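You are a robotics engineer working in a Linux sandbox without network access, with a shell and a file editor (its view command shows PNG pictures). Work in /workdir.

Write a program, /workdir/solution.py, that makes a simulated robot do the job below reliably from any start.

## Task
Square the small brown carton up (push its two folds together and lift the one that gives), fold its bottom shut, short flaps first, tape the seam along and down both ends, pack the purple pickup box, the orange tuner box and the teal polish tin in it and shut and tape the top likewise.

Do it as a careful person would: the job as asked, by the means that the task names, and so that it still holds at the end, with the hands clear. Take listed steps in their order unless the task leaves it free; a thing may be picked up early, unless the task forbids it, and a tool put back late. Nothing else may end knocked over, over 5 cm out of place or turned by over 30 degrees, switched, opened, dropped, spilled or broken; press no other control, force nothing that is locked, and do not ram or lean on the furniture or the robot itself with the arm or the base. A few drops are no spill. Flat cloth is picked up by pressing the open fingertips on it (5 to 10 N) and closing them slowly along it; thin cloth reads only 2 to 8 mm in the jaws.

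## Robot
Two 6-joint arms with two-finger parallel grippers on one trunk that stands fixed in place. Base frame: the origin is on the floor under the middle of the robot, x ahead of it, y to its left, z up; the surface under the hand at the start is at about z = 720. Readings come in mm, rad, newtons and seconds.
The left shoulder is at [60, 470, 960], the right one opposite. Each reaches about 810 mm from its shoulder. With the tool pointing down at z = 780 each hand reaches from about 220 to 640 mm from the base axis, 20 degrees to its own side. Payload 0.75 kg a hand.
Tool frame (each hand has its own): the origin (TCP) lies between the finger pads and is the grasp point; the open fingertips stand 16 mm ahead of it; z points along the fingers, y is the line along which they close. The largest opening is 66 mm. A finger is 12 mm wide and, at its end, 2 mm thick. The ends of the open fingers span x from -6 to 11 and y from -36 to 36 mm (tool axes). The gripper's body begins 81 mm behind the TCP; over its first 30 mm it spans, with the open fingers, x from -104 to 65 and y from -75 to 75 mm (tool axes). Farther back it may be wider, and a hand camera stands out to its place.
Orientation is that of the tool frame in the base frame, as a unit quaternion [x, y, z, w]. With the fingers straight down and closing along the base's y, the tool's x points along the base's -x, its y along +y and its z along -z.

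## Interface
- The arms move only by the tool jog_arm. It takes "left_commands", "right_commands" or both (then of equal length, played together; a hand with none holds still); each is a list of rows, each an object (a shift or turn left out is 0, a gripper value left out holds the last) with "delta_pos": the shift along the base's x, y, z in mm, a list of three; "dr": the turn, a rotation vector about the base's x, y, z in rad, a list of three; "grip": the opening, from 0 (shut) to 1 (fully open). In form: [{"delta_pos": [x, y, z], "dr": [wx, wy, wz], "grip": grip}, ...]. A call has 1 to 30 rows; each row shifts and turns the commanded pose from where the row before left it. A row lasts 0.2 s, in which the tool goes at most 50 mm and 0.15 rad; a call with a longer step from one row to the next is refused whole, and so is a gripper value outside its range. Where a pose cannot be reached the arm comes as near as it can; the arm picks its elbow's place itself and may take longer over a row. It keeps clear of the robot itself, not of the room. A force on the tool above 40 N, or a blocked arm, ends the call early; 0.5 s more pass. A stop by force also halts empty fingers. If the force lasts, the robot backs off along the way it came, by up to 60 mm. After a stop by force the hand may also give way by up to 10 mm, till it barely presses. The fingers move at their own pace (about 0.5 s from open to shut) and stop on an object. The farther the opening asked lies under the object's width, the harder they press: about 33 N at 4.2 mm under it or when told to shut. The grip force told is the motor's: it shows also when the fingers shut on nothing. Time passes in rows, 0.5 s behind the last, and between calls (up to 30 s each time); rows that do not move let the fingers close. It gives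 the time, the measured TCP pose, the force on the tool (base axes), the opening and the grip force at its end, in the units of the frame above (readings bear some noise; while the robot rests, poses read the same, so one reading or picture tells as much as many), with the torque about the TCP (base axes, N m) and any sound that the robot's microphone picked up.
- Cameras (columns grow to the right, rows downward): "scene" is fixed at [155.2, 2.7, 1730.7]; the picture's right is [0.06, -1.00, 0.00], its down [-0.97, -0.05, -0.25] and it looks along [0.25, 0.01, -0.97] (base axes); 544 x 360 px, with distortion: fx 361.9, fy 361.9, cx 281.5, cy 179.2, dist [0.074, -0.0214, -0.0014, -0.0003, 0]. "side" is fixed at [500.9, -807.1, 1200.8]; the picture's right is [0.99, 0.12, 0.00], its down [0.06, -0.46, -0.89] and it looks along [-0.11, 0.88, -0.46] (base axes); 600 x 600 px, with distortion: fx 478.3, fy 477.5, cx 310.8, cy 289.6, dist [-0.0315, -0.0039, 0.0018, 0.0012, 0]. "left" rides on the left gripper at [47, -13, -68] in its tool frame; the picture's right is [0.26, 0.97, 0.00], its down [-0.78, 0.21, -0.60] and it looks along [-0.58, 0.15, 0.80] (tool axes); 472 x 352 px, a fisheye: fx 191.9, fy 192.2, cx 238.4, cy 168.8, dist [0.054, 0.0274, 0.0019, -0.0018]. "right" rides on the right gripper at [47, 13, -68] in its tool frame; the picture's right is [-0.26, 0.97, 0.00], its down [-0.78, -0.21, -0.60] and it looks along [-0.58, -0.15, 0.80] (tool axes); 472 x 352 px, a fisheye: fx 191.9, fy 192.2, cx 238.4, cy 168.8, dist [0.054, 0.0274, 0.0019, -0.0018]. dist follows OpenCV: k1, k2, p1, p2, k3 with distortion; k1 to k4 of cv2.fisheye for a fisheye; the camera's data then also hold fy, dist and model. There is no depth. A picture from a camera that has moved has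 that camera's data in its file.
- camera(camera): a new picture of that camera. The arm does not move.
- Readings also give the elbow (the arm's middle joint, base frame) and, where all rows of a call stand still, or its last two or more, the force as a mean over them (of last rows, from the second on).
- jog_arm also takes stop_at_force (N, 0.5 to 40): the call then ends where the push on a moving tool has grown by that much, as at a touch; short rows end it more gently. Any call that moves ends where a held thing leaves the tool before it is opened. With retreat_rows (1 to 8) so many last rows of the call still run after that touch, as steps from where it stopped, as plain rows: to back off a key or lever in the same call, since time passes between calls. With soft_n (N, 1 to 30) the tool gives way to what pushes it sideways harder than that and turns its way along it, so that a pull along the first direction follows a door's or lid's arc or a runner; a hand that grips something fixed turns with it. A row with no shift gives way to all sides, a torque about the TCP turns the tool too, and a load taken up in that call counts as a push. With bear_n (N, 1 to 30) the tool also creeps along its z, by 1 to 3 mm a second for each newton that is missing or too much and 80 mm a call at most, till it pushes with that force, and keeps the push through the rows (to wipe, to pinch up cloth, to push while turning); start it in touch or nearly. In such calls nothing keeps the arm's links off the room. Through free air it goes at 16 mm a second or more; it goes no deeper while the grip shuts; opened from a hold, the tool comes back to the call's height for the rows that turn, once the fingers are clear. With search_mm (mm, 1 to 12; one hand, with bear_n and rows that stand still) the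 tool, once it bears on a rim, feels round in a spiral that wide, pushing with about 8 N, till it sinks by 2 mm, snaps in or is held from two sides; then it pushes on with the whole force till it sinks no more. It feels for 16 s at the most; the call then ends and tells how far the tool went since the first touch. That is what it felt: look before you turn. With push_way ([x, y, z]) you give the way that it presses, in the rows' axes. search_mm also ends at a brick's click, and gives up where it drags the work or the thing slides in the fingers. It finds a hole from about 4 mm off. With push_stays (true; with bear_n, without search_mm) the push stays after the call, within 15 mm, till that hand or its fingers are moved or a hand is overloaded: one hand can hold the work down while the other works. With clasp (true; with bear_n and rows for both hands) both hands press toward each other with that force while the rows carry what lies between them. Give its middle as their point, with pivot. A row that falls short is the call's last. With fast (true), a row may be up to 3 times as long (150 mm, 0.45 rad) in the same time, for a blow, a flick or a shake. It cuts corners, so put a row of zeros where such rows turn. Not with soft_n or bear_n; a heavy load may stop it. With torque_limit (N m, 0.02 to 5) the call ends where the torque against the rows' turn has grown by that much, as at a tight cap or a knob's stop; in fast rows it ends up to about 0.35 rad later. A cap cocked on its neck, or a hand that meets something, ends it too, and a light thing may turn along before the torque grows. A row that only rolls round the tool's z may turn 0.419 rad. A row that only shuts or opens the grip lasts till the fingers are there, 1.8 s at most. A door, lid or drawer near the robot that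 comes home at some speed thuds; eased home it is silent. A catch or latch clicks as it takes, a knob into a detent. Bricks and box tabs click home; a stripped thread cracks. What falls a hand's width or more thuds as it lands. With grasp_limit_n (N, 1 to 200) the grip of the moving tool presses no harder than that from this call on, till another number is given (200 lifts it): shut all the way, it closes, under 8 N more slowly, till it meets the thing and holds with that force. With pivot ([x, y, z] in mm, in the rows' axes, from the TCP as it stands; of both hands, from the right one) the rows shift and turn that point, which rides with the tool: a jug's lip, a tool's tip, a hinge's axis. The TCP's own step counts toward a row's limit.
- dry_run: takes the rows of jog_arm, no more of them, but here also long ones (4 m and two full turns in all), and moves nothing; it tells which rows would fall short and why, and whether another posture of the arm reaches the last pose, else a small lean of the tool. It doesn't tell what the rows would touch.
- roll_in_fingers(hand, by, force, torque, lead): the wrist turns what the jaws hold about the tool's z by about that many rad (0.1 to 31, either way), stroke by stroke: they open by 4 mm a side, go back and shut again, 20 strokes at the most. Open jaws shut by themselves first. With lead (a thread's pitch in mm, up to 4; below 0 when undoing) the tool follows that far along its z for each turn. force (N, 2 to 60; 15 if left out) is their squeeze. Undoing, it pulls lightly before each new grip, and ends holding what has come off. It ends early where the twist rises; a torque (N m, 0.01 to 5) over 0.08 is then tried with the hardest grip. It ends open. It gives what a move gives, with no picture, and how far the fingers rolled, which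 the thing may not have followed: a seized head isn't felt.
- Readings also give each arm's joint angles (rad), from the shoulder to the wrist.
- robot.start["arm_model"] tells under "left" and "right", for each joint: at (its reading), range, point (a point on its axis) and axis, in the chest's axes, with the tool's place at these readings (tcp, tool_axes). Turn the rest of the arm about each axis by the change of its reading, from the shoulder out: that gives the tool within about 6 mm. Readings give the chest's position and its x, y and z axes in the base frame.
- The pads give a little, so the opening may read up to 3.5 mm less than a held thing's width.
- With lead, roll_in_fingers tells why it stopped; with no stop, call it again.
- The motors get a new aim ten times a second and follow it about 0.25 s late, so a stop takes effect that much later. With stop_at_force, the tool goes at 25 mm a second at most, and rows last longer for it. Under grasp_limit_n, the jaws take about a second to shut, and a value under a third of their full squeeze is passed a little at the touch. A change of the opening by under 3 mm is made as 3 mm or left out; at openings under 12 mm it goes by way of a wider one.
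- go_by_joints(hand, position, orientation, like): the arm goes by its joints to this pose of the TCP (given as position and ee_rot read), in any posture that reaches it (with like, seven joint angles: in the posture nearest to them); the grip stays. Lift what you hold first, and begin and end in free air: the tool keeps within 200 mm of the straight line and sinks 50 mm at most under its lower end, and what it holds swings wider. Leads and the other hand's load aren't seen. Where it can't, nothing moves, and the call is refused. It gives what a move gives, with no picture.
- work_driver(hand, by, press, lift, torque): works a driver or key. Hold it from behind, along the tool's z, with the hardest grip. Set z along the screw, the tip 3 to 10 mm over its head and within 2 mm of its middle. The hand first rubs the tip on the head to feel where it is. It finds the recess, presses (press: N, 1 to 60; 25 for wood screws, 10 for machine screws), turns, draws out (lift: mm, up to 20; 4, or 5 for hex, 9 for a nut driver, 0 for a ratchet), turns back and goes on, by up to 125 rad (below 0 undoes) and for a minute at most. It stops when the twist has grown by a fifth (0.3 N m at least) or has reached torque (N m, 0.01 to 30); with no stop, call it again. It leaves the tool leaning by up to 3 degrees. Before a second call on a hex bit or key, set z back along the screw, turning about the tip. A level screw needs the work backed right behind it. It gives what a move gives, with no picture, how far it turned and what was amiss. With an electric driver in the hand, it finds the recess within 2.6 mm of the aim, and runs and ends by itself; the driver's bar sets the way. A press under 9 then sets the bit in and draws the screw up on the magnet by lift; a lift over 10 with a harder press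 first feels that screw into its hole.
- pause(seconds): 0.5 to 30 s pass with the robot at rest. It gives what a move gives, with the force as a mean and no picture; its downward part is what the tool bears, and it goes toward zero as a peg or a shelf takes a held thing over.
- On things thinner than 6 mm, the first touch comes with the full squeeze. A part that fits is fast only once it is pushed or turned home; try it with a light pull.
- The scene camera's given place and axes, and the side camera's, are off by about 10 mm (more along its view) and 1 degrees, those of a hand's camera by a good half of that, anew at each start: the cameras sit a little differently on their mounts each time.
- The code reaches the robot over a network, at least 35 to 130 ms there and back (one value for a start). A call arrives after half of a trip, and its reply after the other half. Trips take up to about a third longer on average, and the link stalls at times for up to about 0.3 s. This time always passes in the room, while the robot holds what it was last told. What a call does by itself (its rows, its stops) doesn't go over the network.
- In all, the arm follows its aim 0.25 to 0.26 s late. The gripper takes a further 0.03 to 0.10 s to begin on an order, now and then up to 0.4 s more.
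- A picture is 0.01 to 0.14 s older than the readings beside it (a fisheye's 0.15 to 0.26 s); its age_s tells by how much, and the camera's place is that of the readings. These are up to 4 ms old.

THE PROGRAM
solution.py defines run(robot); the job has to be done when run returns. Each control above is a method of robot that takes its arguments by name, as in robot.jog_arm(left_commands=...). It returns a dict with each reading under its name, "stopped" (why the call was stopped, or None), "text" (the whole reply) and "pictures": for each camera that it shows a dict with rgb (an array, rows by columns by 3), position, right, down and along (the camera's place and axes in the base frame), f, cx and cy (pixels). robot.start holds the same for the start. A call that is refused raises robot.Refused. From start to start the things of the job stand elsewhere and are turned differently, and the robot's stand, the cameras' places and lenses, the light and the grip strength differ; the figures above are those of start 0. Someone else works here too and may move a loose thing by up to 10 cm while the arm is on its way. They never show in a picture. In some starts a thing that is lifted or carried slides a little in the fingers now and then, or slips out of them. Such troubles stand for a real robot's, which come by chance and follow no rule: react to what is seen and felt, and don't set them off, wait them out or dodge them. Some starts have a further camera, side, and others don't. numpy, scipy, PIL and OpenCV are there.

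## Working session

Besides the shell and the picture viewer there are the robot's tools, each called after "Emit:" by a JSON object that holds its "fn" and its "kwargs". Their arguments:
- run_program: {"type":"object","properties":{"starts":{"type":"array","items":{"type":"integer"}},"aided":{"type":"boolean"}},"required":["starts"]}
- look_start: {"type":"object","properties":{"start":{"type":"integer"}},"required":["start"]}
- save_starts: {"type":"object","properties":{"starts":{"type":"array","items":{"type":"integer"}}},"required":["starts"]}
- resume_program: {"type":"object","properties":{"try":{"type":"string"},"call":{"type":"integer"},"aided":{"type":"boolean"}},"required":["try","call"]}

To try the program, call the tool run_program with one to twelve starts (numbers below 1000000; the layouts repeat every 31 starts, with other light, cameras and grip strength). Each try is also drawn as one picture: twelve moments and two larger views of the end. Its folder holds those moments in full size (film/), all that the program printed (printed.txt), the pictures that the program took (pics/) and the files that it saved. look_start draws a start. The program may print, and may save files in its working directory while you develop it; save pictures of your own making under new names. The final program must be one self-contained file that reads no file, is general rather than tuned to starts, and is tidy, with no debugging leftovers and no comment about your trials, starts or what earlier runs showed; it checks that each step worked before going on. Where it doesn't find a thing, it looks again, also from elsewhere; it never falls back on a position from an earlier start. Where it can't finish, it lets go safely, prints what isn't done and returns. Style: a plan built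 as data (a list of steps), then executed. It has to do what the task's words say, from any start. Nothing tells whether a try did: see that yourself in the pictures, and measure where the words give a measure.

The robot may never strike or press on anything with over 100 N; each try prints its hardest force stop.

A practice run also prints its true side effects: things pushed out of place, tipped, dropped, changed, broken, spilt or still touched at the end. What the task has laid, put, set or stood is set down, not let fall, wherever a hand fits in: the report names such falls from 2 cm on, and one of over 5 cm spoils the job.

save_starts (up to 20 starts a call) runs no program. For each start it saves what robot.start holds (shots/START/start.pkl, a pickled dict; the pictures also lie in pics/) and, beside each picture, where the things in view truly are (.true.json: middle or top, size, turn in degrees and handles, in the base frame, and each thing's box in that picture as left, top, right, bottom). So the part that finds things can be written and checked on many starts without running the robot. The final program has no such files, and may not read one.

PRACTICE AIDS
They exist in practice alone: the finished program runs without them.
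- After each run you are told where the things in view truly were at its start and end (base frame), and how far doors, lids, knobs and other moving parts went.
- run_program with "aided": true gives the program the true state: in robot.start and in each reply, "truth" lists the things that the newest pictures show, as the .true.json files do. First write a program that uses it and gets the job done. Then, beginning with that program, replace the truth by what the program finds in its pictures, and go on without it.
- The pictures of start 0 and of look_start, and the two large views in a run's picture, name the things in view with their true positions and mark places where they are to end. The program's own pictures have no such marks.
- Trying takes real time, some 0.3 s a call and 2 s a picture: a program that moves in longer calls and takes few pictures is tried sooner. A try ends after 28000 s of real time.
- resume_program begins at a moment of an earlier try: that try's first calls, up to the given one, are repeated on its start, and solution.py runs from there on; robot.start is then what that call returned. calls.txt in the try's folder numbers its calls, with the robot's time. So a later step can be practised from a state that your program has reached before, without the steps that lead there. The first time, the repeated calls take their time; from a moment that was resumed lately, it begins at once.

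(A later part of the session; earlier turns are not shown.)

```bash
cd /workdir; cat src/f_job.py src/b_arm.py
```

```text
# ---------------------------------------------------------------------------------------------------------------------
# What is known of the bench, and the moves and looks that all steps share
# ---------------------------------------------------------------------------------------------------------------------
PARK = (285, 552, 1090, 20, 10, 0)
LOOKOUTS = [(450, 200, 920, -80, 50, 160), (280, -30, 940, 10, 25, -5), (330, 100, 970, -30, 20, 0),
            (420, 220, 920, -125, 35, -35), (270, -30, 930, 20, 50, -130), (260, 290, 920, -80, 30, -25)]


def posture(hand, row):
    """Joint angles for a row of x, y, z, azimuth, tilt and roll of the left hand; mirrored for the right one."""
    x, y, z, toward, tilt, roll = row
    return hand.track([Pose(vec(x, y * hand.side, z), aim(toward * hand.side, tilt, roll * hand.side))], False)[0][0]


def lack(have, ample):
    """A cost that is 0 where there is ample room and 1 where there is none."""
    return max(0.0, 1 - have / ample) ** 2


def strain(hand, poses, boxes):
    """The cost of following the poses past the boxes, and the joint angles to begin with."""
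    options, steps = [], in_step({hand: poses}, 200, 50)[hand]
    hardest = int(np.argmax([norm(pose.force) for pose in steps]))
    for flipped in (False, True):
        q, room = hand.track(steps, flipped)
        cost = lack(room, 0.2) + 0.02 * (flipped != (hand.joints[4] < 0))
        if cost < 30:
            stretch = norm(hand.pose(q[hardest] + hand.give(q[hardest], steps[hardest])).p - hand.pose(q[hardest]).p)
            cost += lack(64 - stretch, 16) + lack(hand.clearance(q, boxes, max(pose.gap or 0 for pose in poses)).min(), 25)
        options.append((cost, q[0]))
    return min(options, key=lambda option: option[0])


def room_for(thing, boxes):
    """How far the thing keeps off the boxes, seen from above."""
    corners = np.array([box.corners() for box in thing.boxes()])[:, BOX_EDGES]
    points = corners[:, :, :1] + (corners[:, :, 1:] - corners[:, :, :1]) * np.linspace(0, 1, 5)[:, None]
    return min(replace(box, size=box.size + Z * 400).distance(points).min() for box in boxes)


def descend(cost, values, steps):
    """Values near the given ones at which the cost is low, by trying ever shorter steps along each of them."""
    values = np.array(values, float)
    best = cost(values)
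    for size in (1, 0.5, 0.25):
        for _ in range(6):
            tries = [values + step * size for step in np.concatenate([np.diag(steps), -np.diag(steps)])]
            costs = [cost(attempt) for attempt in tries]
            if min(costs) >= best:
                break
            best, values = min(costs), tries[int(np.argmin(costs))]
    return best, values


def minimise(cost, *ranges):
    """The least cost and its values, from the best few points of a grid."""
    starts = sorted(product(*ranges), key=cost)[:3]
    return min((descend(cost, start, [(r[1] - r[0]) / 2 for r in ranges]) for start in starts), key=lambda found: found[0])


class Job(Rig):
    def __init__(self, robot):
        super().__init__(robot)
        self.errors = {name: np.zeros(6) for name in ('scene', 'side') if name in robot.start['pictures']}
        self.things, self.leaflet = {}, []

    @property
    def carton(self):
        return self.things['carton']

    def obstacles(self, *but):
        return self.leaflet + [box for name, thing in self.things.items() if name not in but for box in thing.boxes()]

    def views(self, *hands, fixed=None):
        """New pictures from the hands' cameras and from those that stand still."""
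        if hands:
            self.wait(0.5)
        return [view_of(self.call('camera', camera=name)['pictures'][name], name, self.hands, self.errors.get(name))
                for name in [*(self.errors if fixed is None else fixed), *(hand.name for hand in hands)]]

    def park(self, *hands):
        for hand in hands or self.hands:
            if np.abs(posture(hand, PARK) - hand.joints).max() > 0.15:
                self.swing(hand, posture(hand, PARK), self.obstacles(), JAWS)

    def reach(self, hand, poses, *touched):
        """Go to the first pose in a posture from which the hand can follow the rest."""
        cost, q = strain(hand, poses, self.obstacles(*touched))
        if cost > 2.5:
            raise Trouble(f'the {hand.name} hand has no room for its next move')
        self.swing(hand, q, self.obstacles(), poses[0].gap)

    def grasp(self, hand, what, least, most, force=200):
        self.grip({hand: 0}, grasp_limit_n=force)
        if not least < hand.gap < most:
            raise Trouble(f'the {what} is not between the fingers')
        hand.holds = what

    def effort(self, paths, *touched):
        boxes = self.obstacles(*touched)
        return sum(strain(hand, poses, boxes)[0] for hand, poses in paths.items())

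    def both(self, pairs):
        """Paths for the two hands from pairs of poses."""
        return {hand: list(poses) for hand, poses in zip(self.hands, zip(*pairs))}

    def look(self, name, views, guesses=(), radius=0, angle=0):
        """Bring a thing's place up to date, searching so far round the guesses. False if it is not seen there."""
        guesses = list(guesses or [self.things[name]])
        others = [other for key, other in self.things.items() if key not in (name, 'board')]
        if radius:
            afar, yaws = [view for view in views if not view.hand], np.arange(-angle, angle + 1, 3)
            peaks = sorted((peak for guess in guesses for peak in sweep(guess, afar, radius, yaws)), key=lambda peak: -peak[0])
            guesses = guesses[:1] + [guess for _, guess in peaks[:5]]
        (found,), result = max((refine([guess], views, guess.spread, others=others) for guess in guesses),
                               key=lambda found: found[1].score)
        seen = result.match > 0.4 and result.count > 12
        if seen:
            self.things[name] = found
        self.noted(name, found, result)
        return seen

    def see(self, name, *guesses):
        """Find a thing again, with the hands out of the way."""
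        self.park()
        views = self.views()
        if not any(self.look(name, views, guesses, radius, angle) for radius, angle in ((39, 15), (126, 36))):
            raise Trouble(f'the {name} is not where or as it should be')
        return self.things[name]

    def check(self, name, *hands):
        """A last look at a thing from the hands that are about to touch it."""
        before = self.things[name]
        if not self.look(name, self.views(*hands)) or norm(self.things[name].middle - before.middle) > 20:
            raise Trouble(f'the {name} has moved')
        return self.things[name]

    def noted(self, *what):
        pass

    def find(self, name, thing, around, radius):
        """Look for a thing that lies flat: from above, and failing that from the side and with the hands."""
        def all_views():
            yield from self.views()
            for hand, row in product(self.hands, LOOKOUTS[1:3]):
                self.park(self.other(hand))
                self.swing(hand, posture(hand, row), self.obstacles(), JAWS)
                yield from self.views(hand, fixed=())

        self.things.pop(name, None)
        for view in all_views():
            if self.spot_in(view, name, thing, around, radius):
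                return
        raise Trouble(f'the {name} is not to be seen')

    def spot_in(self, view, name, thing, around, radius):
        usable = view.usable.copy()
        for box in self.obstacles('board', *(goods() if name == 'board' else ())):
            view.leave_out(box.corners(), 0)
        found, view.usable = spot(thing, view, around, radius), usable
        if found:
            self.things[name] = found
        return bool(found)


def survey(job):
    """Find all things, and learn from them where the cameras and the fingertips truly are."""
    job.things.clear()
    job.park()
    fixed = job.views()
    job.leaflet = find_leaflet(fixed[0])
    wanted = [('carton', flat_carton(), vec(400, -150, 0), 280), ('board', order_board(), vec(420, 200, 0), 280),
              *((name, thing, vec(420, 200, 0), 330) for name, thing in goods().items()),
              ('gun', Gun(vec(0, 0, TABLE + 29), np.eye(3)), vec(400, -480, 0), 240)]
    for name, *search in wanted:
        if not job.spot_in(fixed[0], name, *search):
            job.find(name, *search)
            job.park()
    views = list(fixed)
    for hand in job.hands:
        for row in LOOKOUTS:
            job.swing(hand, posture(hand, row), job.obstacles(), JAWS)
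            views += job.views(hand, fixed=())
        job.park(hand)
    marks = ['carton', 'board', 'purple box', 'orange box']
    fitted, offs = calibrate([job.things[name] for name in marks], views, job.hands)
    if fixed[0] not in offs or min(sum(view.hand is hand for view in offs) for hand in job.hands) < 4:
        raise Trouble('the pictures do not agree with each other')
    job.errors = {view.name: offs[view] for view in fixed if view in offs}
    job.things.update(zip(marks, fitted))
    views = job.views()
    for name, *search in wanted:
        if name not in marks or not job.look(name, views):
            del job.things[name]
            if not job.spot_in(views[0], name, *search):
                job.find(name, *search)
            job.look(name, views)
    job.gun_home = job.things['gun']


# ---------------------------------------------------------------------------------------------------------------------
# The arms: kinematics, bulk and motion. Poses are true ones; the joints' zero errors are taken out on the way in and out.
# ---------------------------------------------------------------------------------------------------------------------
UPPER_ARM, FOREARM, WRIST, ELBOW_SET = 305.9, 300.0, 199.8, 0.1965
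LOWEST, HIGHEST = vec(-3.0, -1.76, 0.09, -3.0, -1.78, -3.0), vec(3.0, 1.168, 3.05, 3.0, 2.145, 3.0)
STIFFNESS = vec(75, 265, 227, 40, 120, 11) * 1000
FRICTION = np.radians([0.2, 0.73, 0.5, 0.2, 0.2, 0.2])
JAWS = 66.0
TIP, TIP_LOW, TIP_HIGH = vec(2.5, 0, 16), vec(9, 0, 16), vec(-4, 0, 16)
PLATE = Box(vec(-60, 0, 777), np.eye(3), vec(480, 1300, 114))


class Trouble(Exception):
    """A step went wrong in a way that a fresh attempt may mend."""


@dataclass
class Pose:
    """A pose of the tool, with the opening in mm and the force that it is to exert at a point of the tool."""
    p: np.ndarray
    R: np.ndarray
    gap: float = None
    force: np.ndarray = (0, 0, 0)
    contact: np.ndarray = (0, 0, 0)

    @classmethod
    def touching(cls, point, R, contact=TIP, gap=None, force=(0, 0, 0)):
        return cls(point - R @ contact, R, gap, force, contact)

    def __add__(self, shift):
        return replace(self, p=self.p + shift)

    def point(self, local=None):
        return self.p + self.R @ (self.contact if local is None else local)

    def toward(self, other, share):
        """The pose so far along the straight way of the other's point of contact."""
        a, b = self.point(other.contact), other.point()
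        return Pose.touching(a + (b - a) * share, rotation(turn_between(self.R, other.R) * share) @ self.R, other.contact,
                             other.gap, np.multiply(self.force, 1 - share) + np.multiply(other.force, share))

    def turned(self, axis, angle, about):
        return replace(self, p=about + turn(axis, angle) @ (self.p - about), R=turn(axis, angle) @ self.R)


def in_step(paths, speed, spin):
    """Each hand's poses row by row, so that all reach their next pose together. The first pose is where it stands."""
    rows = {hand: path[:1] for hand, path in paths.items()}
    for i in range(1, max(map(len, paths.values()))):
        legs = {hand: (rows[hand][-1], path[min(i, len(path) - 1)]) for hand, path in paths.items()}
        seconds = max(max(norm(b.p - a.p) / speed, norm(turn_between(a.R, b.R)) / spin,
                          norm(np.subtract(b.force, a.force)) * 2 / speed) for a, b in legs.values())
        count = max(1, int(np.ceil(seconds / 0.2 - 0.01)))
        for hand, (a, b) in legs.items():
            rows[hand] += [a.toward(b, share) for share in np.arange(1, count + 1) / count]
    return rows


def spin(axis, angles):
    """Matrices of turns, in radians, about the y axis (1) or the z axis (2)."""
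    i, j = (axis + 1) % 3, (axis + 2) % 3
    m = np.zeros(np.shape(angles) + (3, 3))
    m[..., axis, axis], m[..., i, i], m[..., j, j] = 1, np.cos(angles), np.cos(angles)
    m[..., j, i], m[..., i, j] = np.sin(angles), -np.sin(angles)
    return m


def gripper_parts(gap, side):
    """Corner points, in the tool's axes, of the fingers, the rail, the two cameras and the motor."""
    def block(xs, ys, zs):
        return list(product(xs, ys, zs))

    fingers = [sum((block((2.5 - w, 2.5 + w), (s * gap / 2, s * (gap / 2 + t)), [z])
                    for z, w, t in ((16, 6.5, 2), (-17, 17, 12), (-50, 28, 22), (-81, 28, 30))), []) for s in (1, -1)]
    mount = [(x, y, z) for x, z in ((-101, -96), (-63, -113), (-111, -117), (-73, -140), (-30, -140)) for y in (-22, 22)]
    return [np.array(part, float) for part in (
        *fingers, block((-35, 35), (-75, -25, 25, 75), (-81, -111)), mount,
        block((29, 65), (-13 * side - 18, -13 * side + 18), (-50, -86)), block((-32, 32), (-35, 35), (-125, -170)))]


class Hand:
    holds = held = None

    def __init__(self, name):
        self.name, self.side = name, 1 if name == 'left' else -1
        self.shoulder = vec(60, 470 * self.side, 960)
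        self.zero_error, self.mount_error, self.bias, self.sag = np.zeros(6), np.zeros(6), np.zeros(3), np.zeros(3)
        self.reading = self.at = self.joints = self.force = self.gap = None
        self.goal = self.sent = self.aim = self.lag = None

    def read(self, reply):
        def value(key):
            return np.array(reply[f'{self.name}_{key}'], float)

        self.reading = Pose(value('position'), Rotation.from_quat(value('ee_rot')).as_matrix())
        self.joints = value('joint angles')[[0, 1, 3, 4, 5, 6]] + self.zero_error
        self.force, self.gap = value('ft_force'), float(value('opening'))
        true, told = self.pose(self.joints), self.pose(self.joints - self.zero_error)
        self.at = Pose(self.reading.p + true.p - told.p - self.bias, true.R @ told.R.T @ self.reading.R)

    def halt(self, sent=None):
        """Go on from where the hand stands, after a move that did not run to its end."""
        self.goal, self.sent, self.aim, self.lag = self.at, sent or self.reading, self.joints, np.zeros(6)

    @property
    def miss(self):
        """How far the point of contact lies from where it was sent."""
        return self.at.point(self.goal.contact) - self.goal.point()

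    @property
    def load(self):
        return self.held.boxes() if self.held else []

    def carrying(self, held):
        """A stand-in for planning: this hand with a thing in it, given in the tool's axes."""
        hand = copy(self)
        hand.held = held
        return hand

    def learn(self, error):
        """Take the readings to be off by so much more, as a touch or a look has shown."""
        self.bias, self.at, self.goal = self.bias + error, self.at + -error, self.goal + -error

    def links(self, q):
        """Elbow, wrist, TCP and the axes of forearm, wrist and tool at the joint angles."""
        base = spin(2, -self.side * q[..., 0])
        elbow = self.shoulder + (base @ spin(1, q[..., 1] + ELBOW_SET))[..., 2] * UPPER_ARM
        forearm = base @ spin(1, q[..., 1] + q[..., 2])
        wrist, rolled = elbow + forearm[..., 2] * FOREARM, forearm @ spin(2, -self.side * q[..., 3])
        tool = rolled @ spin(1, q[..., 4]) @ spin(2, -self.side * q[..., 5])
        return elbow, wrist, wrist + tool[..., 2] * WRIST, forearm, rolled, tool

    def pose(self, q):
        links = self.links(q)
        return Pose(links[2], links[5])

    def solve(self, places, axes, flipped):
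        """Joint angles for a run of poses, with the wrist bent one way or the other, and the reach left over in mm."""
        w = places - axes[..., 2] * WRIST - self.shoulder
        toward, span = np.arctan2(w[:, 1], w[:, 0]), norm(w)
        bend = np.arccos(np.clip((span ** 2 - UPPER_ARM ** 2 - FOREARM ** 2) / (2 * UPPER_ARM * FOREARM), -1, 0.995))
        lift = np.arctan2(norm(w[:, :2]), w[:, 2]) - np.arctan2(FOREARM * np.sin(bend), UPPER_ARM + FOREARM * np.cos(bend))
        m = (spin(2, toward) @ spin(1, lift + bend)).transpose(0, 2, 1) @ axes
        s = -1 if flipped else 1
        q = np.column_stack([-self.side * toward, lift - ELBOW_SET, bend + ELBOW_SET,
                             -self.side * np.arctan2(s * m[:, 1, 2], s * m[:, 0, 2]),
                             s * np.arccos(np.clip(m[:, 2, 2], -1, 1)),
                             -self.side * np.arctan2(s * m[:, 2, 1], -s * m[:, 2, 0])])
        return np.unwrap(q, axis=0), 600 - span

    def joints_near(self, pose, near):
        options = [self.solve(pose.p[None], pose.R[None], flipped)[0][0] for flipped in (False, True)]
        return min((near + wrap(q - near, 2 * np.pi) for q in options), key=lambda q: np.abs(q - near).sum())

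    def track(self, poses, flipped):
        """The joint angles along the poses, and the least room that they leave to a joint's end or a wild swing."""
        q, spare = self.solve(np.array([pose.p for pose in poses]), np.array([pose.R for pose in poses]), flipped)
        told = q - self.zero_error
        jump = np.abs(np.diff(q, axis=0, prepend=q[:1])).max()
        return q, min((told - LOWEST).min(), (HIGHEST - told).min(), spare.min() / 100, 0.7 - jump)

    def bulk(self, q, gap=JAWS):
        """Points on the gripper, its load and the forearm for each row of joint angles, and how thick each is."""
        elbow, wrist, tcp, _, _, tool = self.links(q)
        local = np.concatenate(gripper_parts(gap, self.side) + [box.corners() for box in self.load])
        arm = [wrist + (elbow - wrist) * share for share in np.linspace(0, 1, 6)]
        points = np.concatenate([tcp[:, None] + local @ tool.transpose(0, 2, 1), np.stack(arm, 1)], 1)
        return points, np.r_[np.zeros(len(local)), np.full(6, 42)]

    def clearance(self, q, boxes, gap=JAWS):
        """How near the arm comes to any of the boxes, for each row of joint angles."""
        points, thick = self.bulk(q, gap)
        return np.min([(box.distance(points) - thick).min(1) for box in [PLATE, *boxes]], axis=0)

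    def boxes(self, q=None):
        """The gripper, its load and the forearm as obstacles for the other arm."""
        elbow, wrist, tcp, forearm, _, tool = self.links(self.joints if q is None else q)
        parts = [Box((part.max(0) + part.min(0)) / 2, np.eye(3), np.ptp(part, axis=0))
                 for part in gripper_parts(20 if self.held else JAWS, self.side)]
        return [Box(tcp + tool @ box.middle, tool @ box.axes, box.size) for box in parts + self.load] + [
            Box((elbow + wrist) / 2, forearm, vec(80, 80, FOREARM + 80))]

    def give(self, q, goal):
        """How far the soft joints yield to the goal's force and to the weight of the load."""
        elbow, wrist, _, forearm, rolled, tool = self.links(q)
        axes = [-self.side * Z, forearm[:, 1], forearm[:, 1], -self.side * forearm[:, 2], rolled[:, 1], -self.side * tool[:, 2]]
        pivots = np.array([self.shoulder, self.shoulder, elbow, wrist, wrist, wrist])
        moments = np.cross(goal.point() - pivots, goal.force)
        if self.held:
            moments += np.cross(goal.point(self.held.middle) - pivots, Z * self.held.weight)
        return (moments * axes).sum(1) / STIFFNESS

    def commands(self, goals):
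        """What to ask for so that the arm passes through the goals with their forces, despite softness and friction."""
        q, asked = self.joints, []
        for goal in goals:
            q = self.joints_near(goal + (self.bias + self.sag), q)
            aim = q + self.give(q, goal)
            self.goal, self.aim, self.lag = goal, aim, np.clip(self.lag + 8 * (aim - self.aim), -FRICTION, FRICTION)
            asked.append(replace(self.pose(aim + self.lag - self.zero_error), gap=goal.gap))
        return asked


class Rig:
    """Both arms. Moves take a dict from a hand to a pose or a list of poses."""

    def __init__(self, robot):
        self.robot, self.left, self.right = robot, Hand('left'), Hand('right')
        self.hands, self.reply, self.sounds = (self.left, self.right), robot.start, ''
        for hand in self.hands:
            hand.read(robot.start)
            hand.halt()

    def other(self, hand):
        return self.right if hand is self.left else self.left

    def call(self, name, **arguments):
        reply = getattr(self.robot, name)(**arguments)
        if 'left_position' in reply:
            self.reply = reply
            for hand in self.hands:
                hand.read(reply)
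        self.sounds += ' '.join(re.findall(r'heard: (.*)', reply['text']))
        return reply

    def wait(self, seconds):
        self.call('pause', seconds=seconds)

    def send(self, commands, **options):
        """Play commanded poses, a row each. True if a touch that was asked for ended the move."""
        rows = in_step({hand: [hand.sent, *poses] for hand, poses in commands.items()}, 245, 42)
        for first in range(0, len(rows[next(iter(rows))]) - 1, 30):
            parts = {hand: poses[first:first + 31] for hand, poses in rows.items()}
            reply = self.call('jog_arm', **options, **{f'{hand.name}_commands': [
                {'delta_pos': (b.p - a.p).tolist(), 'dr': np.radians(turn_between(a.R, b.R)).tolist(),
                 **({} if b.gap is None else {'grip': float(np.clip(b.gap / JAWS, 0, 1))})}
                for a, b in zip(part, part[1:])] for hand, part in parts.items()})
            short = re.search(r'out of reach[^\n]*?row (\d+)', reply['text'])
            touched = re.search(r'row (\d+).*as was asked', reply['stopped'] or '')
            brushed = re.search(r'row (\d+) \((\w+) hand.*left the tool', reply['stopped'] or '')
            if brushed and not getattr(self, brushed[2]).holds:
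                for hand in parts:
                    hand.sent = hand.reading
                return self.send({hand: poses[first + int(brushed[1]):] for hand, poses in rows.items()}, **options)
            for hand, part in parts.items():
                if touched:
                    a, b = part[int(touched[1]) - 1:][:2]
                    way = unit(b.p - a.p)
                    hand.halt(Pose(a.p + way * ((hand.reading.p - a.p) @ way), b.R))
                elif reply['stopped'] or f'{hand.name} hand out of reach' in reply['text']:
                    hand.halt()
                elif short:
                    hand.halt(part[int(short[1])])
                else:
                    hand.sent = part[-1]
            if touched:
                return True
            if reply['stopped'] or short:
                raise Trouble(reply['stopped'] or 'a pose was out of reach')
        return False

    def move(self, goals, speed=150, spin=35, **options):
        paths = {hand: [hand.goal, *(poses if isinstance(poses, list) else [poses])] for hand, poses in goals.items()}
        return self.send({hand: hand.commands(rows[1:]) for hand, rows in in_step(paths, speed, spin).items()}, **options)

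    def shift(self, shifts, **options):
        return self.move({hand: replace(hand.goal + by, gap=None, force=(0, 0, 0)) for hand, by in shifts.items()}, **options)

    def grip(self, gaps, **options):
        self.send({hand: [replace(hand.sent, gap=gap)] for hand, gap in gaps.items()}, **options)

    def let_go(self, hand, gap):
        hand.holds = hand.held = None
        self.grip({hand: gap})

    def settle(self, goals, within=2.0, rounds=2, **options):
        """Move, then take up the sag that the readings show."""
        self.move(goals, **options)
        for _ in range(rounds):
            off = {hand: replace(hand.goal, gap=None) for hand in goals if norm(hand.miss) > within}
            if not off:
                break
            for hand in off:
                hand.sag = np.clip(hand.sag - hand.miss, -30, 30)
            self.move(off)

    def release(self, *hands):
        """Stop pushing, and stay where the hands are."""
        for hand in hands:
            hand.sag = np.zeros(3)
        self.move({hand: hand.at for hand in hands}, speed=60)

    def touch(self, hand, way, expected, beyond=12, force=3):
        """Feel along the way for something that should lie so far ahead. A stop well short of it is only friction."""
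        start = hand.at.p
        for _ in range(3):
            self.shift({hand: way * 2.5}, speed=12)
            if not self.shift({hand: way * (expected + beyond - (hand.at.p - start) @ way)}, speed=12, stop_at_force=force):
                return False
            if (hand.at.p - start) @ way > expected - 8:
                break
            force += 1.5
        return True

    def feel(self, hand, pose, way=-Z):
        """Move on till the hand touches as it would in the pose, and learn from that where it is."""
        if not self.touch(hand, way, (pose.p - hand.at.p) @ way):
            raise Trouble(f'the {hand.name} hand does not touch where it should')
        hand.learn(way * ((hand.at.p - pose.p) @ way))

    def routes(self, hand, goal, boxes):
        """Ways by the joints to the goal's joint angles, with the shoulder drawn back more or less, the best first."""
        boxes, found = [*boxes, *self.other(hand).boxes(), Box(vec(500, 0, TABLE - 50), np.eye(3), vec(2e3, 3e3, 100))], []
        for lifts in product((0, 0.14, 0.3, 0.5), repeat=2):
            stops = [q - vec(0, lift, 0, 0, 0, 0) for q, lift in zip((hand.joints, goal), lifts)]
            legs = [np.linspace(a, b, int(np.abs(b - a).max() / 0.09) + 2)
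                    for a, b in zip([hand.joints, *stops], [*stops, goal])]
            room = hand.clearance(np.concatenate(legs), boxes)
            gone = np.cumsum(np.abs(np.diff(np.concatenate(legs), axis=0, prepend=[hand.joints])).max(1))
            wanted = np.minimum(np.minimum(room[0] - 4 + gone * 60, room[-1] - 4 + (gone[-1] - gone) * 60), 40)
            flips = stops[0][4] * stops[1][4] < 0
            fault = max(0, (wanted - room).max(), flips * (70 - hand.clearance(legs[1], boxes).min()) / 2)
            found.append((fault + 4 * sum(lifts), fault, flips, legs))
        return [route[1:] for route in sorted(found, key=lambda route: route[0])]

    def swing(self, hand, goal, boxes, gap=None, speed=220):
        """Go through free air to the goal's joint angles."""
        hand.learn(-hand.bias)
        hand.sag, hand.goal = np.zeros(3), hand.at
        for fault, flips, legs in self.routes(hand, goal, boxes)[:6]:
            if fault > 28:
                break
            out, across, back = [[replace(hand.pose(q), gap=gap) for q in leg[1:]] for leg in legs]
            if not flips:
                self.move({hand: out + across + back}, speed, 40)
                return
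            self.move({hand: out}, speed, 40)
            told = legs[1][-1] - hand.zero_error
            try:
                reply = self.call('go_by_joints', hand=hand.name, position=hand.pose(told).p.tolist(),
                                  orientation=Rotation.from_matrix(hand.pose(told).R).as_quat().tolist(),
                                  like=np.insert(told, 2, 0).tolist())
            except self.robot.Refused:
                continue
            hand.halt(None if reply['stopped'] else hand.pose(told))
            if reply['stopped']:
                raise Trouble(reply['stopped'])
            self.move({hand: back}, speed, 40)
            return
        raise Trouble(f'the {hand.name} arm finds no free way')
```

```bash
cd /workdir; cat src/g_square.py src/h_flaps.py
```

```text
# ---------------------------------------------------------------------------------------------------------------------
# Squaring the carton up and standing it on end
# ---------------------------------------------------------------------------------------------------------------------
WORK = (385, -135, -57)
PUSH = 18
OPENING = [(8, PUSH), (14, PUSH), (20, 15), (30, 10), (38, 7), *((angle, 5) for angle in range(45, 121, 5)), (125, 6), (131, 7)]


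def squeezing(fold, way, angle, widest, push):
    """Both hands at the folds of the lying carton, which stands open by the angle and has been open by the widest."""
    share, rise = np.interp(widest, (40, 100), (0, 1)), 0.75 * max(0, angle - 90)
    hinge = at_height(fold, TABLE) + way * (LONG + 45 * share)
    near = hinge - LONG * (way * cosd(rise) - Z * sind(rise))
    far = hinge + Z * 2 + SHORT * (way * cosd(angle - rise) + Z * sind(angle - rise))
    force = unit(far - near) * push
    backstop = aim(azimuth(way), np.interp(widest, (40, 75, 125), (18, 40, 44)))
    lifter = aim(azimuth(-way), np.interp(angle, (45, 90, 125), (24, 52, 62)))
    return (Pose.touching(near - way * 12 + Z * min(4, 20 * share), backstop, TIP_LOW, 40,
                          force * 0.75 - Z * 14 * (widest <= 40 and push > 0)),
            Pose.touching(far, lifter, TIP_HIGH, 40, -force))


def opening_paths(job, carton):
    way = carton.axes[:, 0]
    fold = carton.at(-1, -1) - way * 9
    first = squeezing(fold, way, carton.shear, carton.shear, 0)
    stages = [squeezing(fold, way, angle, angle, push) for angle, push in ((2, PUSH), (40, 7), (75, 5), (100, 5), (131, 7))]
    return job.both([(first[0] + Z * 60, first[1] + (way * 18 + Z * 60)), *stages, squeezing(fold, way, 60, 131, 0)])


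def raising(job, carton, dip=48):
    """The right hand's way to a pinch on the lying carton's short bottom flap, and on with it till it stands."""
    out, goal = carton.axes[:, 2], standing_carton(*job.work, BOTTOM).moved([0, 0, 180])
    x, z = out * sind(dip) - carton.slant * cosd(dip), -out * cosd(dip) - carton.slant * sind(dip)
    pinch = Pose(carton.hinge(RIGHT, BOTTOM)[0] + out * (FLAP - 22) - carton.slant * 12, np.column_stack([x, np.cross(z, x), z]), 40)
    whole = turn_between(carton.axes, goal.axes)
    stages = [replace(carton, middle=carton.middle + Z * 60)] + [
        replace(carton, middle=at_height(carton.middle + (goal.middle - carton.middle) * share, TABLE + 185),
                axes=rotation(whole * share) @ carton.axes) for share in np.linspace(0, 1, 7)[1:]]
    return [pinch + (Z * 40 - z * 66), pinch + -z * 60, pinch] + [carton.holding(pinch, stage) for stage in [*stages, goal]]


def opening_effort(job, carton):
    tube = carton.moved([*carton.axes[:2, 0] * 36, 0]).sheared(82)
    return (job.effort(opening_paths(job, carton), 'carton') + job.effort({job.right: raising(job, tube)}, 'carton') / 2
            + lack(room_for(carton, job.obstacles('carton')), 25) + lack(room_for(tube, [PLATE, *job.obstacles('carton')]), 25))


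def dragging(job, carton, goal):
    """Poses that press on the flat carton and slide it to the goal. One hand can shift it; a turn takes two."""
    whole = wrap(goal.yaw - carton.yaw)
    off_axis = 116 - whole / 2 - carton.yaw
    reach = 1 / max(abs(cosd(off_axis)) / 155, abs(sind(off_axis)) / 102)
    spokes = {job.left: (0, reach, 12), job.right: (180, 100, 10)} if abs(whole) > 1 else {job.right: (94, 0, 0)}
    paths = {hand: [] for hand in spokes}
    for share, (hand, (offset, radius, tilt)) in product(np.linspace(0, 1, 5), spokes.items()):
        spoke = 116 + offset + whole * (share - 0.5)
        point = carton.middle + (goal.middle - carton.middle) * share + heading(spoke) * radius
        paths[hand].append(Pose.touching(at_height(point, TABLE + 9), aim(spoke + 180, tilt), TIP_LOW, JAWS, -Z * 8))
    return {hand: [replace(path[0] + Z * 50, force=(0, 0, 0)), *path] for hand, path in paths.items()}


def drag(job, goal):
    paths = dragging(job, job.carton, goal)
    for hand, path in paths.items():
        job.reach(hand, path, 'carton')
    job.check('carton')
    job.settle({hand: path[0] + -Z * 36 for hand, path in paths.items()})
    for hand, path in paths.items():
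        job.feel(hand, path[1])
    job.settle({hand: path[1:] for hand, path in paths.items()}, within=4, speed=45, spin=14)
    sh(job, 'slid to %s %d' % (goal.middle.round(), goal.yaw), *paths)
    job.release(*paths)
    job.shift({hand: Z * 50 for hand in paths})
    job.see('carton', goal)


def lay_out(job):
    """Slide the flat carton to where both hands have room to square it up."""
    def placed(place, yaw):
        return job.carton.placed(vec(*place[:2], 0), yaw)

    def turning_effort(place):
        room = min(room_for(placed(place, yaw + needed * share), job.obstacles('carton')) for share in np.linspace(0, 1, 7))
        return (job.effort(dragging(job, placed(place, yaw), placed(place, yaw + stroke)), 'carton') + lack(room, 20)
                + norm(place - job.carton.middle[:2]) / 400)

    least, best = minimise(lambda values: opening_effort(job, placed(values, values[2])),
                           range(385, 480, 30), range(-240, -90, 35), range(-100, -50, 15))
    log('  best', best, round(least, 2), 'now', round(opening_effort(job, job.carton), 2))
    for _ in range(14):
        yaw, needed = job.carton.yaw, wrap(best[2] - job.carton.yaw)
        stroke = np.clip(needed, -45, 45)
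        if not job.carton.flat or opening_effort(job, job.carton) < least + 0.15:
            return
        if abs(needed) < 4:
            if norm(job.carton.middle[:2] - best[:2]) < 8:
                return
            drag(job, placed(best, yaw))
        elif needed == stroke and job.effort(dragging(job, job.carton, placed(best, best[2])), 'carton') < 0.6:
            drag(job, placed(best, best[2]))
        else:
            cost, hub = minimise(turning_effort, range(300, 440, 40), range(-220, -80, 40))
            drag(job, placed(hub, yaw + stroke * (norm(job.carton.middle[:2] - hub) < 16 or turning_effort(job.carton.middle[:2]) < cost + 0.3)))
    raise Trouble('the flat carton does not slide as it should')


def square_up(job):
    """Push the two folds together, lift the right one and bend the walls so far over that they stay open."""
    left, right = job.hands
    job.work = site(job, *WORK)
    if job.carton.shear > 62:
        return
    lay_out(job)
    for hand, path in opening_paths(job, job.carton).items():
        job.reach(hand, path, 'carton')
    carton = job.check('carton', left, right)
    way, start = carton.axes[:, 0], 2 if carton.flat else carton.shear
    fold = carton.at(-1, -1) - way * 9
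    backstop, lifter = squeezing(fold, way, start, min(start, 40), 0)
    job.settle({left: backstop + Z * 11, right: lifter + (way * 18 + Z * 9)})
    job.feel(left, backstop)
    if carton.flat:
        job.feel(right, lifter + (way * 18 - Z * 1.6))
        job.move({right: lifter + way * 18}, speed=15)
        sh(job, 'down %s %s' % (left.bias, right.bias), left, right)
        for push in (0.1, 4, 11, PUSH, PUSH):
            job.move(job.both([squeezing(fold, way, 2, 2, push)]), speed=20)
            off = right.at.p - right.goal.p
            sh(job, 'ramp', left, right)
            if left.at.p[2] > left.goal.p[2] + 5 or norm(left.at.p - left.goal.p) > 20:
                raise Trouble('the left fingers have slipped over the fold')
            right.learn(way * (off @ way))
            right.sag = right.sag - Z * np.clip(off[2] / 2, -2, 2)
    for part in (OPENING[:2], OPENING[2:5], OPENING[5:14], OPENING[14:]):
        job.move(job.both([squeezing(fold, way, angle, angle, push) for angle, push in [(start, 0)] * (not carton.flat) + part if angle >= start]), speed=40)
        sh(job, 'th%d' % part[-1][0], left, right)
    job.wait(9)
    job.move(job.both([squeezing(fold, way, angle, 131, max(0, angle - 70) / 18) for angle in range(125, 59, -5)]), speed=50)
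    job.shift({left: Z * 6 - way * 10, right: way * 50})
    job.shift({left: Z * 150 - way * 30, right: Z * 60})
    job.things['carton'] = tube = carton.moved([*way[:2] * 36, 0]).sheared(80)
    if job.see('carton', tube, tube.sheared(55), tube.sheared(30), tube.sheared(2)).shear <= 62:
        raise Trouble('the carton has not opened')


def stand_up(job):
    """Pinch a bottom flap and stand the carton on its top flaps."""
    hand = job.right
    job.reach(hand, raising(job, job.carton), 'carton')
    _, before, pinch, *carry, end = raising(job, job.check('carton', hand))
    job.settle({hand: [before, pinch]}, speed=70)
    job.grasp(hand, 'flap', 0.3, 8)
    sh(job, 'pinched', hand)
    job.move({hand: carry[0]}, speed=70)
    job.settle({hand: [*carry[1:], end + Z * 12]}, speed=110, spin=28)
    sh(job, 'low', hand)
    job.move({hand: end}, speed=20)
    job.let_go(hand, 36)
    sh(job, 'down', hand)
    job.shift({hand: -end.R[:, 2] * 80}, speed=80)
    job.things['carton'] = stood = standing_carton(*job.work, BOTTOM)
    job.see('carton', *(stood.sheared(shear) for shear in (76, 64, 88)))


def cornering(carton, hand, tilt, back=0, push=0):
    """Open fingers astride an upright edge: the far left one for the left hand, the near right one for the right hand."""
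    along = carton.axes[:, 0] * hand.side
    across = np.cross(along, Z)
    corner = carton.middle - along * (LONG / 2 + CARD) - across * (SHORT / 2 + CARD) + Z * (34 if carton.upper_end == TOP else -12)
    return Pose.touching(corner + unit(along + across) * (20 - back), aim(azimuth(along + across), tilt), TIP_HIGH, 40,
                         unit(along * LONG + across * SHORT) * push)


def site(job, x, y, yaw):
    """A place for the standing carton, shifted sideways as far as the things beside it call for."""
    def cost(shift):
        return lack(room_for(standing_carton(x, y + shift, yaw, TOP), job.obstacles('carton', *goods())), 36) + abs(shift) / 120

    return x, y + min(range(-30, 61, 5), key=cost), yaw


def bring(job, *place):
    """Slide the standing carton to a place between both hands, unless it is near enough."""
    def path(carton, hand, tilt):
        stroke = np.clip(yaw - carton.yaw, -30, 30)
        stages = [carton.moved(np.r_[(x, y) - carton.middle[:2], stroke] * share) for share in (0, 0.5, 1)]
        return [cornering(carton, hand, tilt, 50) + Z * 60, cornering(carton, hand, tilt, 34), cornering(carton, hand, tilt, 3),
                *(cornering(stage, hand, tilt, 0, 4) for stage in stages), cornering(stages[-1], hand, tilt, 45)]

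    x, y, yaw = site(job, *place)
    for _ in range(5):
        if norm(job.carton.middle[:2] - (x, y)) < 14 and abs(yaw - job.carton.yaw) < 4:
            return
        tilts, start = {}, job.carton
        for hand in job.hands:
            tilts[hand] = min((52, 44, 60, 36), key=lambda tilt: round(job.effort({hand: path(start, hand, tilt)}, 'carton'), 1))
            job.reach(hand, path(start, hand, tilts[hand]), 'carton')
        carton = job.check('carton')
        _, ready, near, *stages, back = zip(*(path(carton, hand, tilts[hand]) for hand in job.hands))
        job.settle(job.both([ready]))
        job.move(job.both([near]), speed=40)
        sh(job, 'near', *job.hands)
        job.move(job.both(stages), speed=35, spin=10)
        sh(job, 'shoved', *job.hands)
        job.release(*job.hands)
        job.move(job.both([back, [pose + Z * 60 for pose in back]]), speed=80)
        job.see('carton', carton.placed(vec(x, y, 0), carton.yaw + np.clip(yaw - carton.yaw, -30, 30)))
    raise Trouble('the carton does not slide into place')


# ---------------------------------------------------------------------------------------------------------------------
# Folding the upper flaps of the standing carton
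# ---------------------------------------------------------------------------------------------------------------------
HANDED = 1
STANCES = list(product((0, -8, 8), (54, 48, 60)))


def pinching(carton, wall, roll, bend):
    """The hand's pose with a short flap, bent so far, between its fingers."""
    hinge, out = carton.hinge(wall)
    return Pose(hinge + Z * (FLAP - 20), aim(azimuth(out) + roll, 0)).turned(np.cross(out, Z), bend, hinge)


def set_in_place(job, goal, wall=RIGHT, bend=0):
    """Carry the carton by a short flap to the goal, then bend that flap in while turning its wall square."""
    def path(carton, roll):
        first = carton.bends[carton.upper_end, wall]
        pinch, end = (pinching(place, wall, roll, first) for place in (carton, goal.sheared(carton.shear)))
        bent = [pinching(goal.sheared(shear), wall, roll, angle)
                for shear, angle in np.linspace((carton.shear, first), (95, bend), 5)[1:] if bend]
        return [replace(pinch + -pinch.R[:, 2] * 60, gap=36), pinch, pinch + Z * 14, end + Z * 14, end, *bent]

    hand = job.right
    roll = min((90, -90), key=lambda roll: job.effort({hand: path(job.carton, roll)}, 'carton'))
    job.reach(hand, path(job.carton, roll), 'carton')
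    above, pinch, lifted, over, down, *bent = path(job.check('carton', hand), roll)
    job.settle({hand: above.toward(pinch, 0.25)}, speed=70)
    job.move({hand: pinch}, speed=60)
    job.grasp(hand, 'flap', 0.3, 8)
    job.settle({hand: [lifted, over]}, speed=60, spin=20)
    job.move({hand: down}, speed=25)
    sh(job, 'down', hand)
    if bend:
        job.move({hand: bent}, spin=16)
        job.wait(3)
        sh(job, 'bent', hand)
        job.move({hand: pinching(goal.sheared(92), wall, roll, bend * 0.55)}, spin=18)
    job.let_go(hand, 40)
    job.shift({hand: -hand.at.R[:, 2] * 80}, speed=80)
    bends = job.carton.bends[job.carton.upper_end].copy()
    bends[wall] = max(bends[wall], bend * 0.55)
    job.see('carton', *(goal.bent(*bends).sheared(shear) for shear in ((88, 79) if bend else (90,))))


def from_end(carton, hand, stance, depth, side, height, roll=0, gap=0, force=(0, 0, 0)):
    """A hand that reaches in from its own end of the carton, swerved and tilted by the stance.

    Its inner fingertip lies so far in from that end, in from the hand's own long flap, and above the hinges."""
    along = carton.axes[:, 0] * hand.side
    inward = np.cross(Z, along) * HANDED
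    R = aim(azimuth(along) + stance[0], stance[1])
    point = carton.middle + along * (depth - LONG / 2) + inward * (side - SHORT / 2) + Z * (LONG_HINGE + height)
    return Pose.touching(point, turn(np.cross(Z, inward), roll) @ R, TIP + Y * np.sign(R[:, 1] @ inward) * gap / 2, gap,
                         along * force[0] + inward * force[1] - Z * force[2])


def short_push(carton, hand, stance):
    creased = carton.bends[carton.upper_end, LEFT if hand.side > 0 else RIGHT] > 15
    arc = [from_end(carton, hand, stance, 45 * sind(bend) - 5 * cosd(bend), 70, 45 * cosd(bend) + 7 * sind(bend) - 3.5,
                    force=(push * cosd(bend), 0, push * sind(bend)))
           for bend, push in (*zip((0, 15, 30), (0, 0, 1) if creased else (3, 6, 5)), (50, 2), (70, 3), (90, 4), (104, 4))]
    return [from_end(carton, hand, stance, -35, 70, 90), from_end(carton, hand, stance, -25, 70, 42), *arc,
            from_end(carton, hand, stance, 5, 70, 45), from_end(carton, hand, stance, -35, 70, 90)]


def forking(carton, hand, stance):
    """Open fingers astride a long flap: the inner one holds the short flap down, the outer one rolls the long flap over."""
    def on_rim(roll, gap, side, push):
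        pose = from_end(carton, hand, stance, 38, side, 0, roll, gap, (0, push, 14))
        finger = gripper_parts(gap, hand.side)[0 if pose.contact[1] > 0 else 1] @ pose.R.T + pose.p - pose.point()
        tips, roots, along = finger[:4], finger[8:12], carton.axes[:, 0] * hand.side
        share = (-38 - tips @ along) / ((roots - tips) @ along)
        return pose + -Z * ((tips + (roots - tips) * share[:, None])[:, 2].min() + 2)

    return [from_end(carton, hand, stance, *place, gap=JAWS) for place in ((-35, 34, 90), (-25, 34, 36), (20, 34, 30))] + [
        on_rim(*stage) for stage in ((0, 66, 34, 0), (22, 66, 35, 1), (36, 64, 37, 4), (46, 57, 39, 5), (54, 46, 42, 4),
                                     (58, 35, 44, 3), (61, 22, 46, 2), (56, 60, 42, 0))] + [
        from_end(carton, hand, stance, depth, 42, height, 56, 60) for depth, height in ((38, 9), (-30, 14), (-40, 70))]


def long_push(carton, hand, stance):
    stance = (stance[0], stance[1] - 8)
    arc = [from_end(carton, hand, stance, 100, 46 * sind(bend) - 4 * cosd(bend), 46 * cosd(bend) + 7 * sind(bend),
                    force=(0, push * cosd(bend), push * sind(bend)))
           for bend, push in ((15, 0), (30, 2), (45, 4), (60, 5), (75, 6), (90, 8))]
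    return [from_end(carton, hand, stance, 70, -20, 120), from_end(carton, hand, stance, 100, -12, 55), *arc,
            from_end(carton, hand, stance, 100, 5, 60), from_end(carton, hand, stance, 60, -10, 130)]


def take_stance(job, moves):
    """Bring both hands to where they can best make the moves, and give their paths after a last look."""
    stances = {}
    for hand in job.hands:
        stances[hand] = min(STANCES, key=lambda stance: job.effort({hand: moves(job.carton, hand, stance)}, 'carton')
                            + STANCES.index(stance) / 50)
        job.reach(hand, moves(job.carton, hand, stances[hand]), 'carton')
    log('  stances', *stances.values())
    carton = job.check('carton', *job.hands)
    return list(zip(*(moves(carton, hand, stances[hand]) for hand in job.hands)))


def follow(job, pairs, bearing=False, **options):
    """Move both hands on, then make up for how far each has been pushed aside. Bearing hands find their own height."""
    job.move(job.both(pairs), **options)
    sh(job, '', *job.hands)
    for hand in job.hands:
        hand.sag = hand.sag - np.clip(at_height(hand.miss, 0) * 0.4, -3, 3)
        if bearing:
            hand.learn(Z * np.clip(hand.miss[2], -5, 5))


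def fold_short_flaps(job):
    for wall in RIGHT, LEFT:
        if job.carton.upper_end == BOTTOM and (job.carton.bends[BOTTOM, wall] < 18 or job.carton.shear < 80):
            set_in_place(job, standing_carton(*site(job, *WORK), BOTTOM), wall, 51)
    if abs(job.carton.shear - 90) > 10:
        raise Trouble('the walls do not stand square')
    bring(job, *WORK)
    _, ready, *arc, back, clear = take_stance(job, short_push)
    job.settle(job.both([ready]))
    follow(job, arc[:3], speed=25)
    follow(job, arc[3:5], speed=30)
    follow(job, arc[5:], speed=30)
    job.wait(4)
    job.release(*job.hands)
    job.move(job.both([back, clear]), speed=80)
    bends = job.see('carton', job.carton.bent(0, 58, 0, 58)).bends[job.carton.upper_end]
    if min(bends[[LEFT, RIGHT]]) < 42:
        raise Trouble('a short flap has not stayed folded')


def fold_long_flaps(job):
    if min(job.carton.bends[job.carton.upper_end, [FRONT, BACK]]) < 27:
        _, ready, over, down, *rolls, eased, loose, out, clear = take_stance(job, forking)
        job.settle(job.both([ready]))
        job.move(job.both([over]), speed=50)
        sags = [hand.sag for hand in job.hands]
        for pair in [down, *rolls]:
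            follow(job, [pair], bearing=True, speed=35, spin=20)
        job.wait(5)
        job.left.sag, job.right.sag = sags
        job.move(job.both([eased]), speed=30)
        sh(job, 'eased', *job.hands)
        job.move(job.both([loose]), speed=30)
        sh(job, 'loose', *job.hands)
        job.move(job.both([out, clear]), speed=60)
        job.see('carton', *(job.carton.bent(*bends) for bends in ((33, 84, 33, 84), (15, 70, 15, 70))))
    _, ready, *arc, back, clear = take_stance(job, long_push)
    job.settle(job.both([ready]))
    for part in (arc[:2], arc[2:4], arc[4:]):
        follow(job, part, speed=30)
    job.wait(5)
    job.release(*job.hands)
    job.move(job.both([back, clear]), speed=80)
    bends = job.see('carton', *(job.carton.bent(*bends) for bends in ((54, 87, 54, 87), (30, 80, 30, 80)))).bends[job.carton.upper_end]
    if min(bends[[FRONT, BACK]]) < 42:
        raise Trouble('a long flap has not stayed folded')
```

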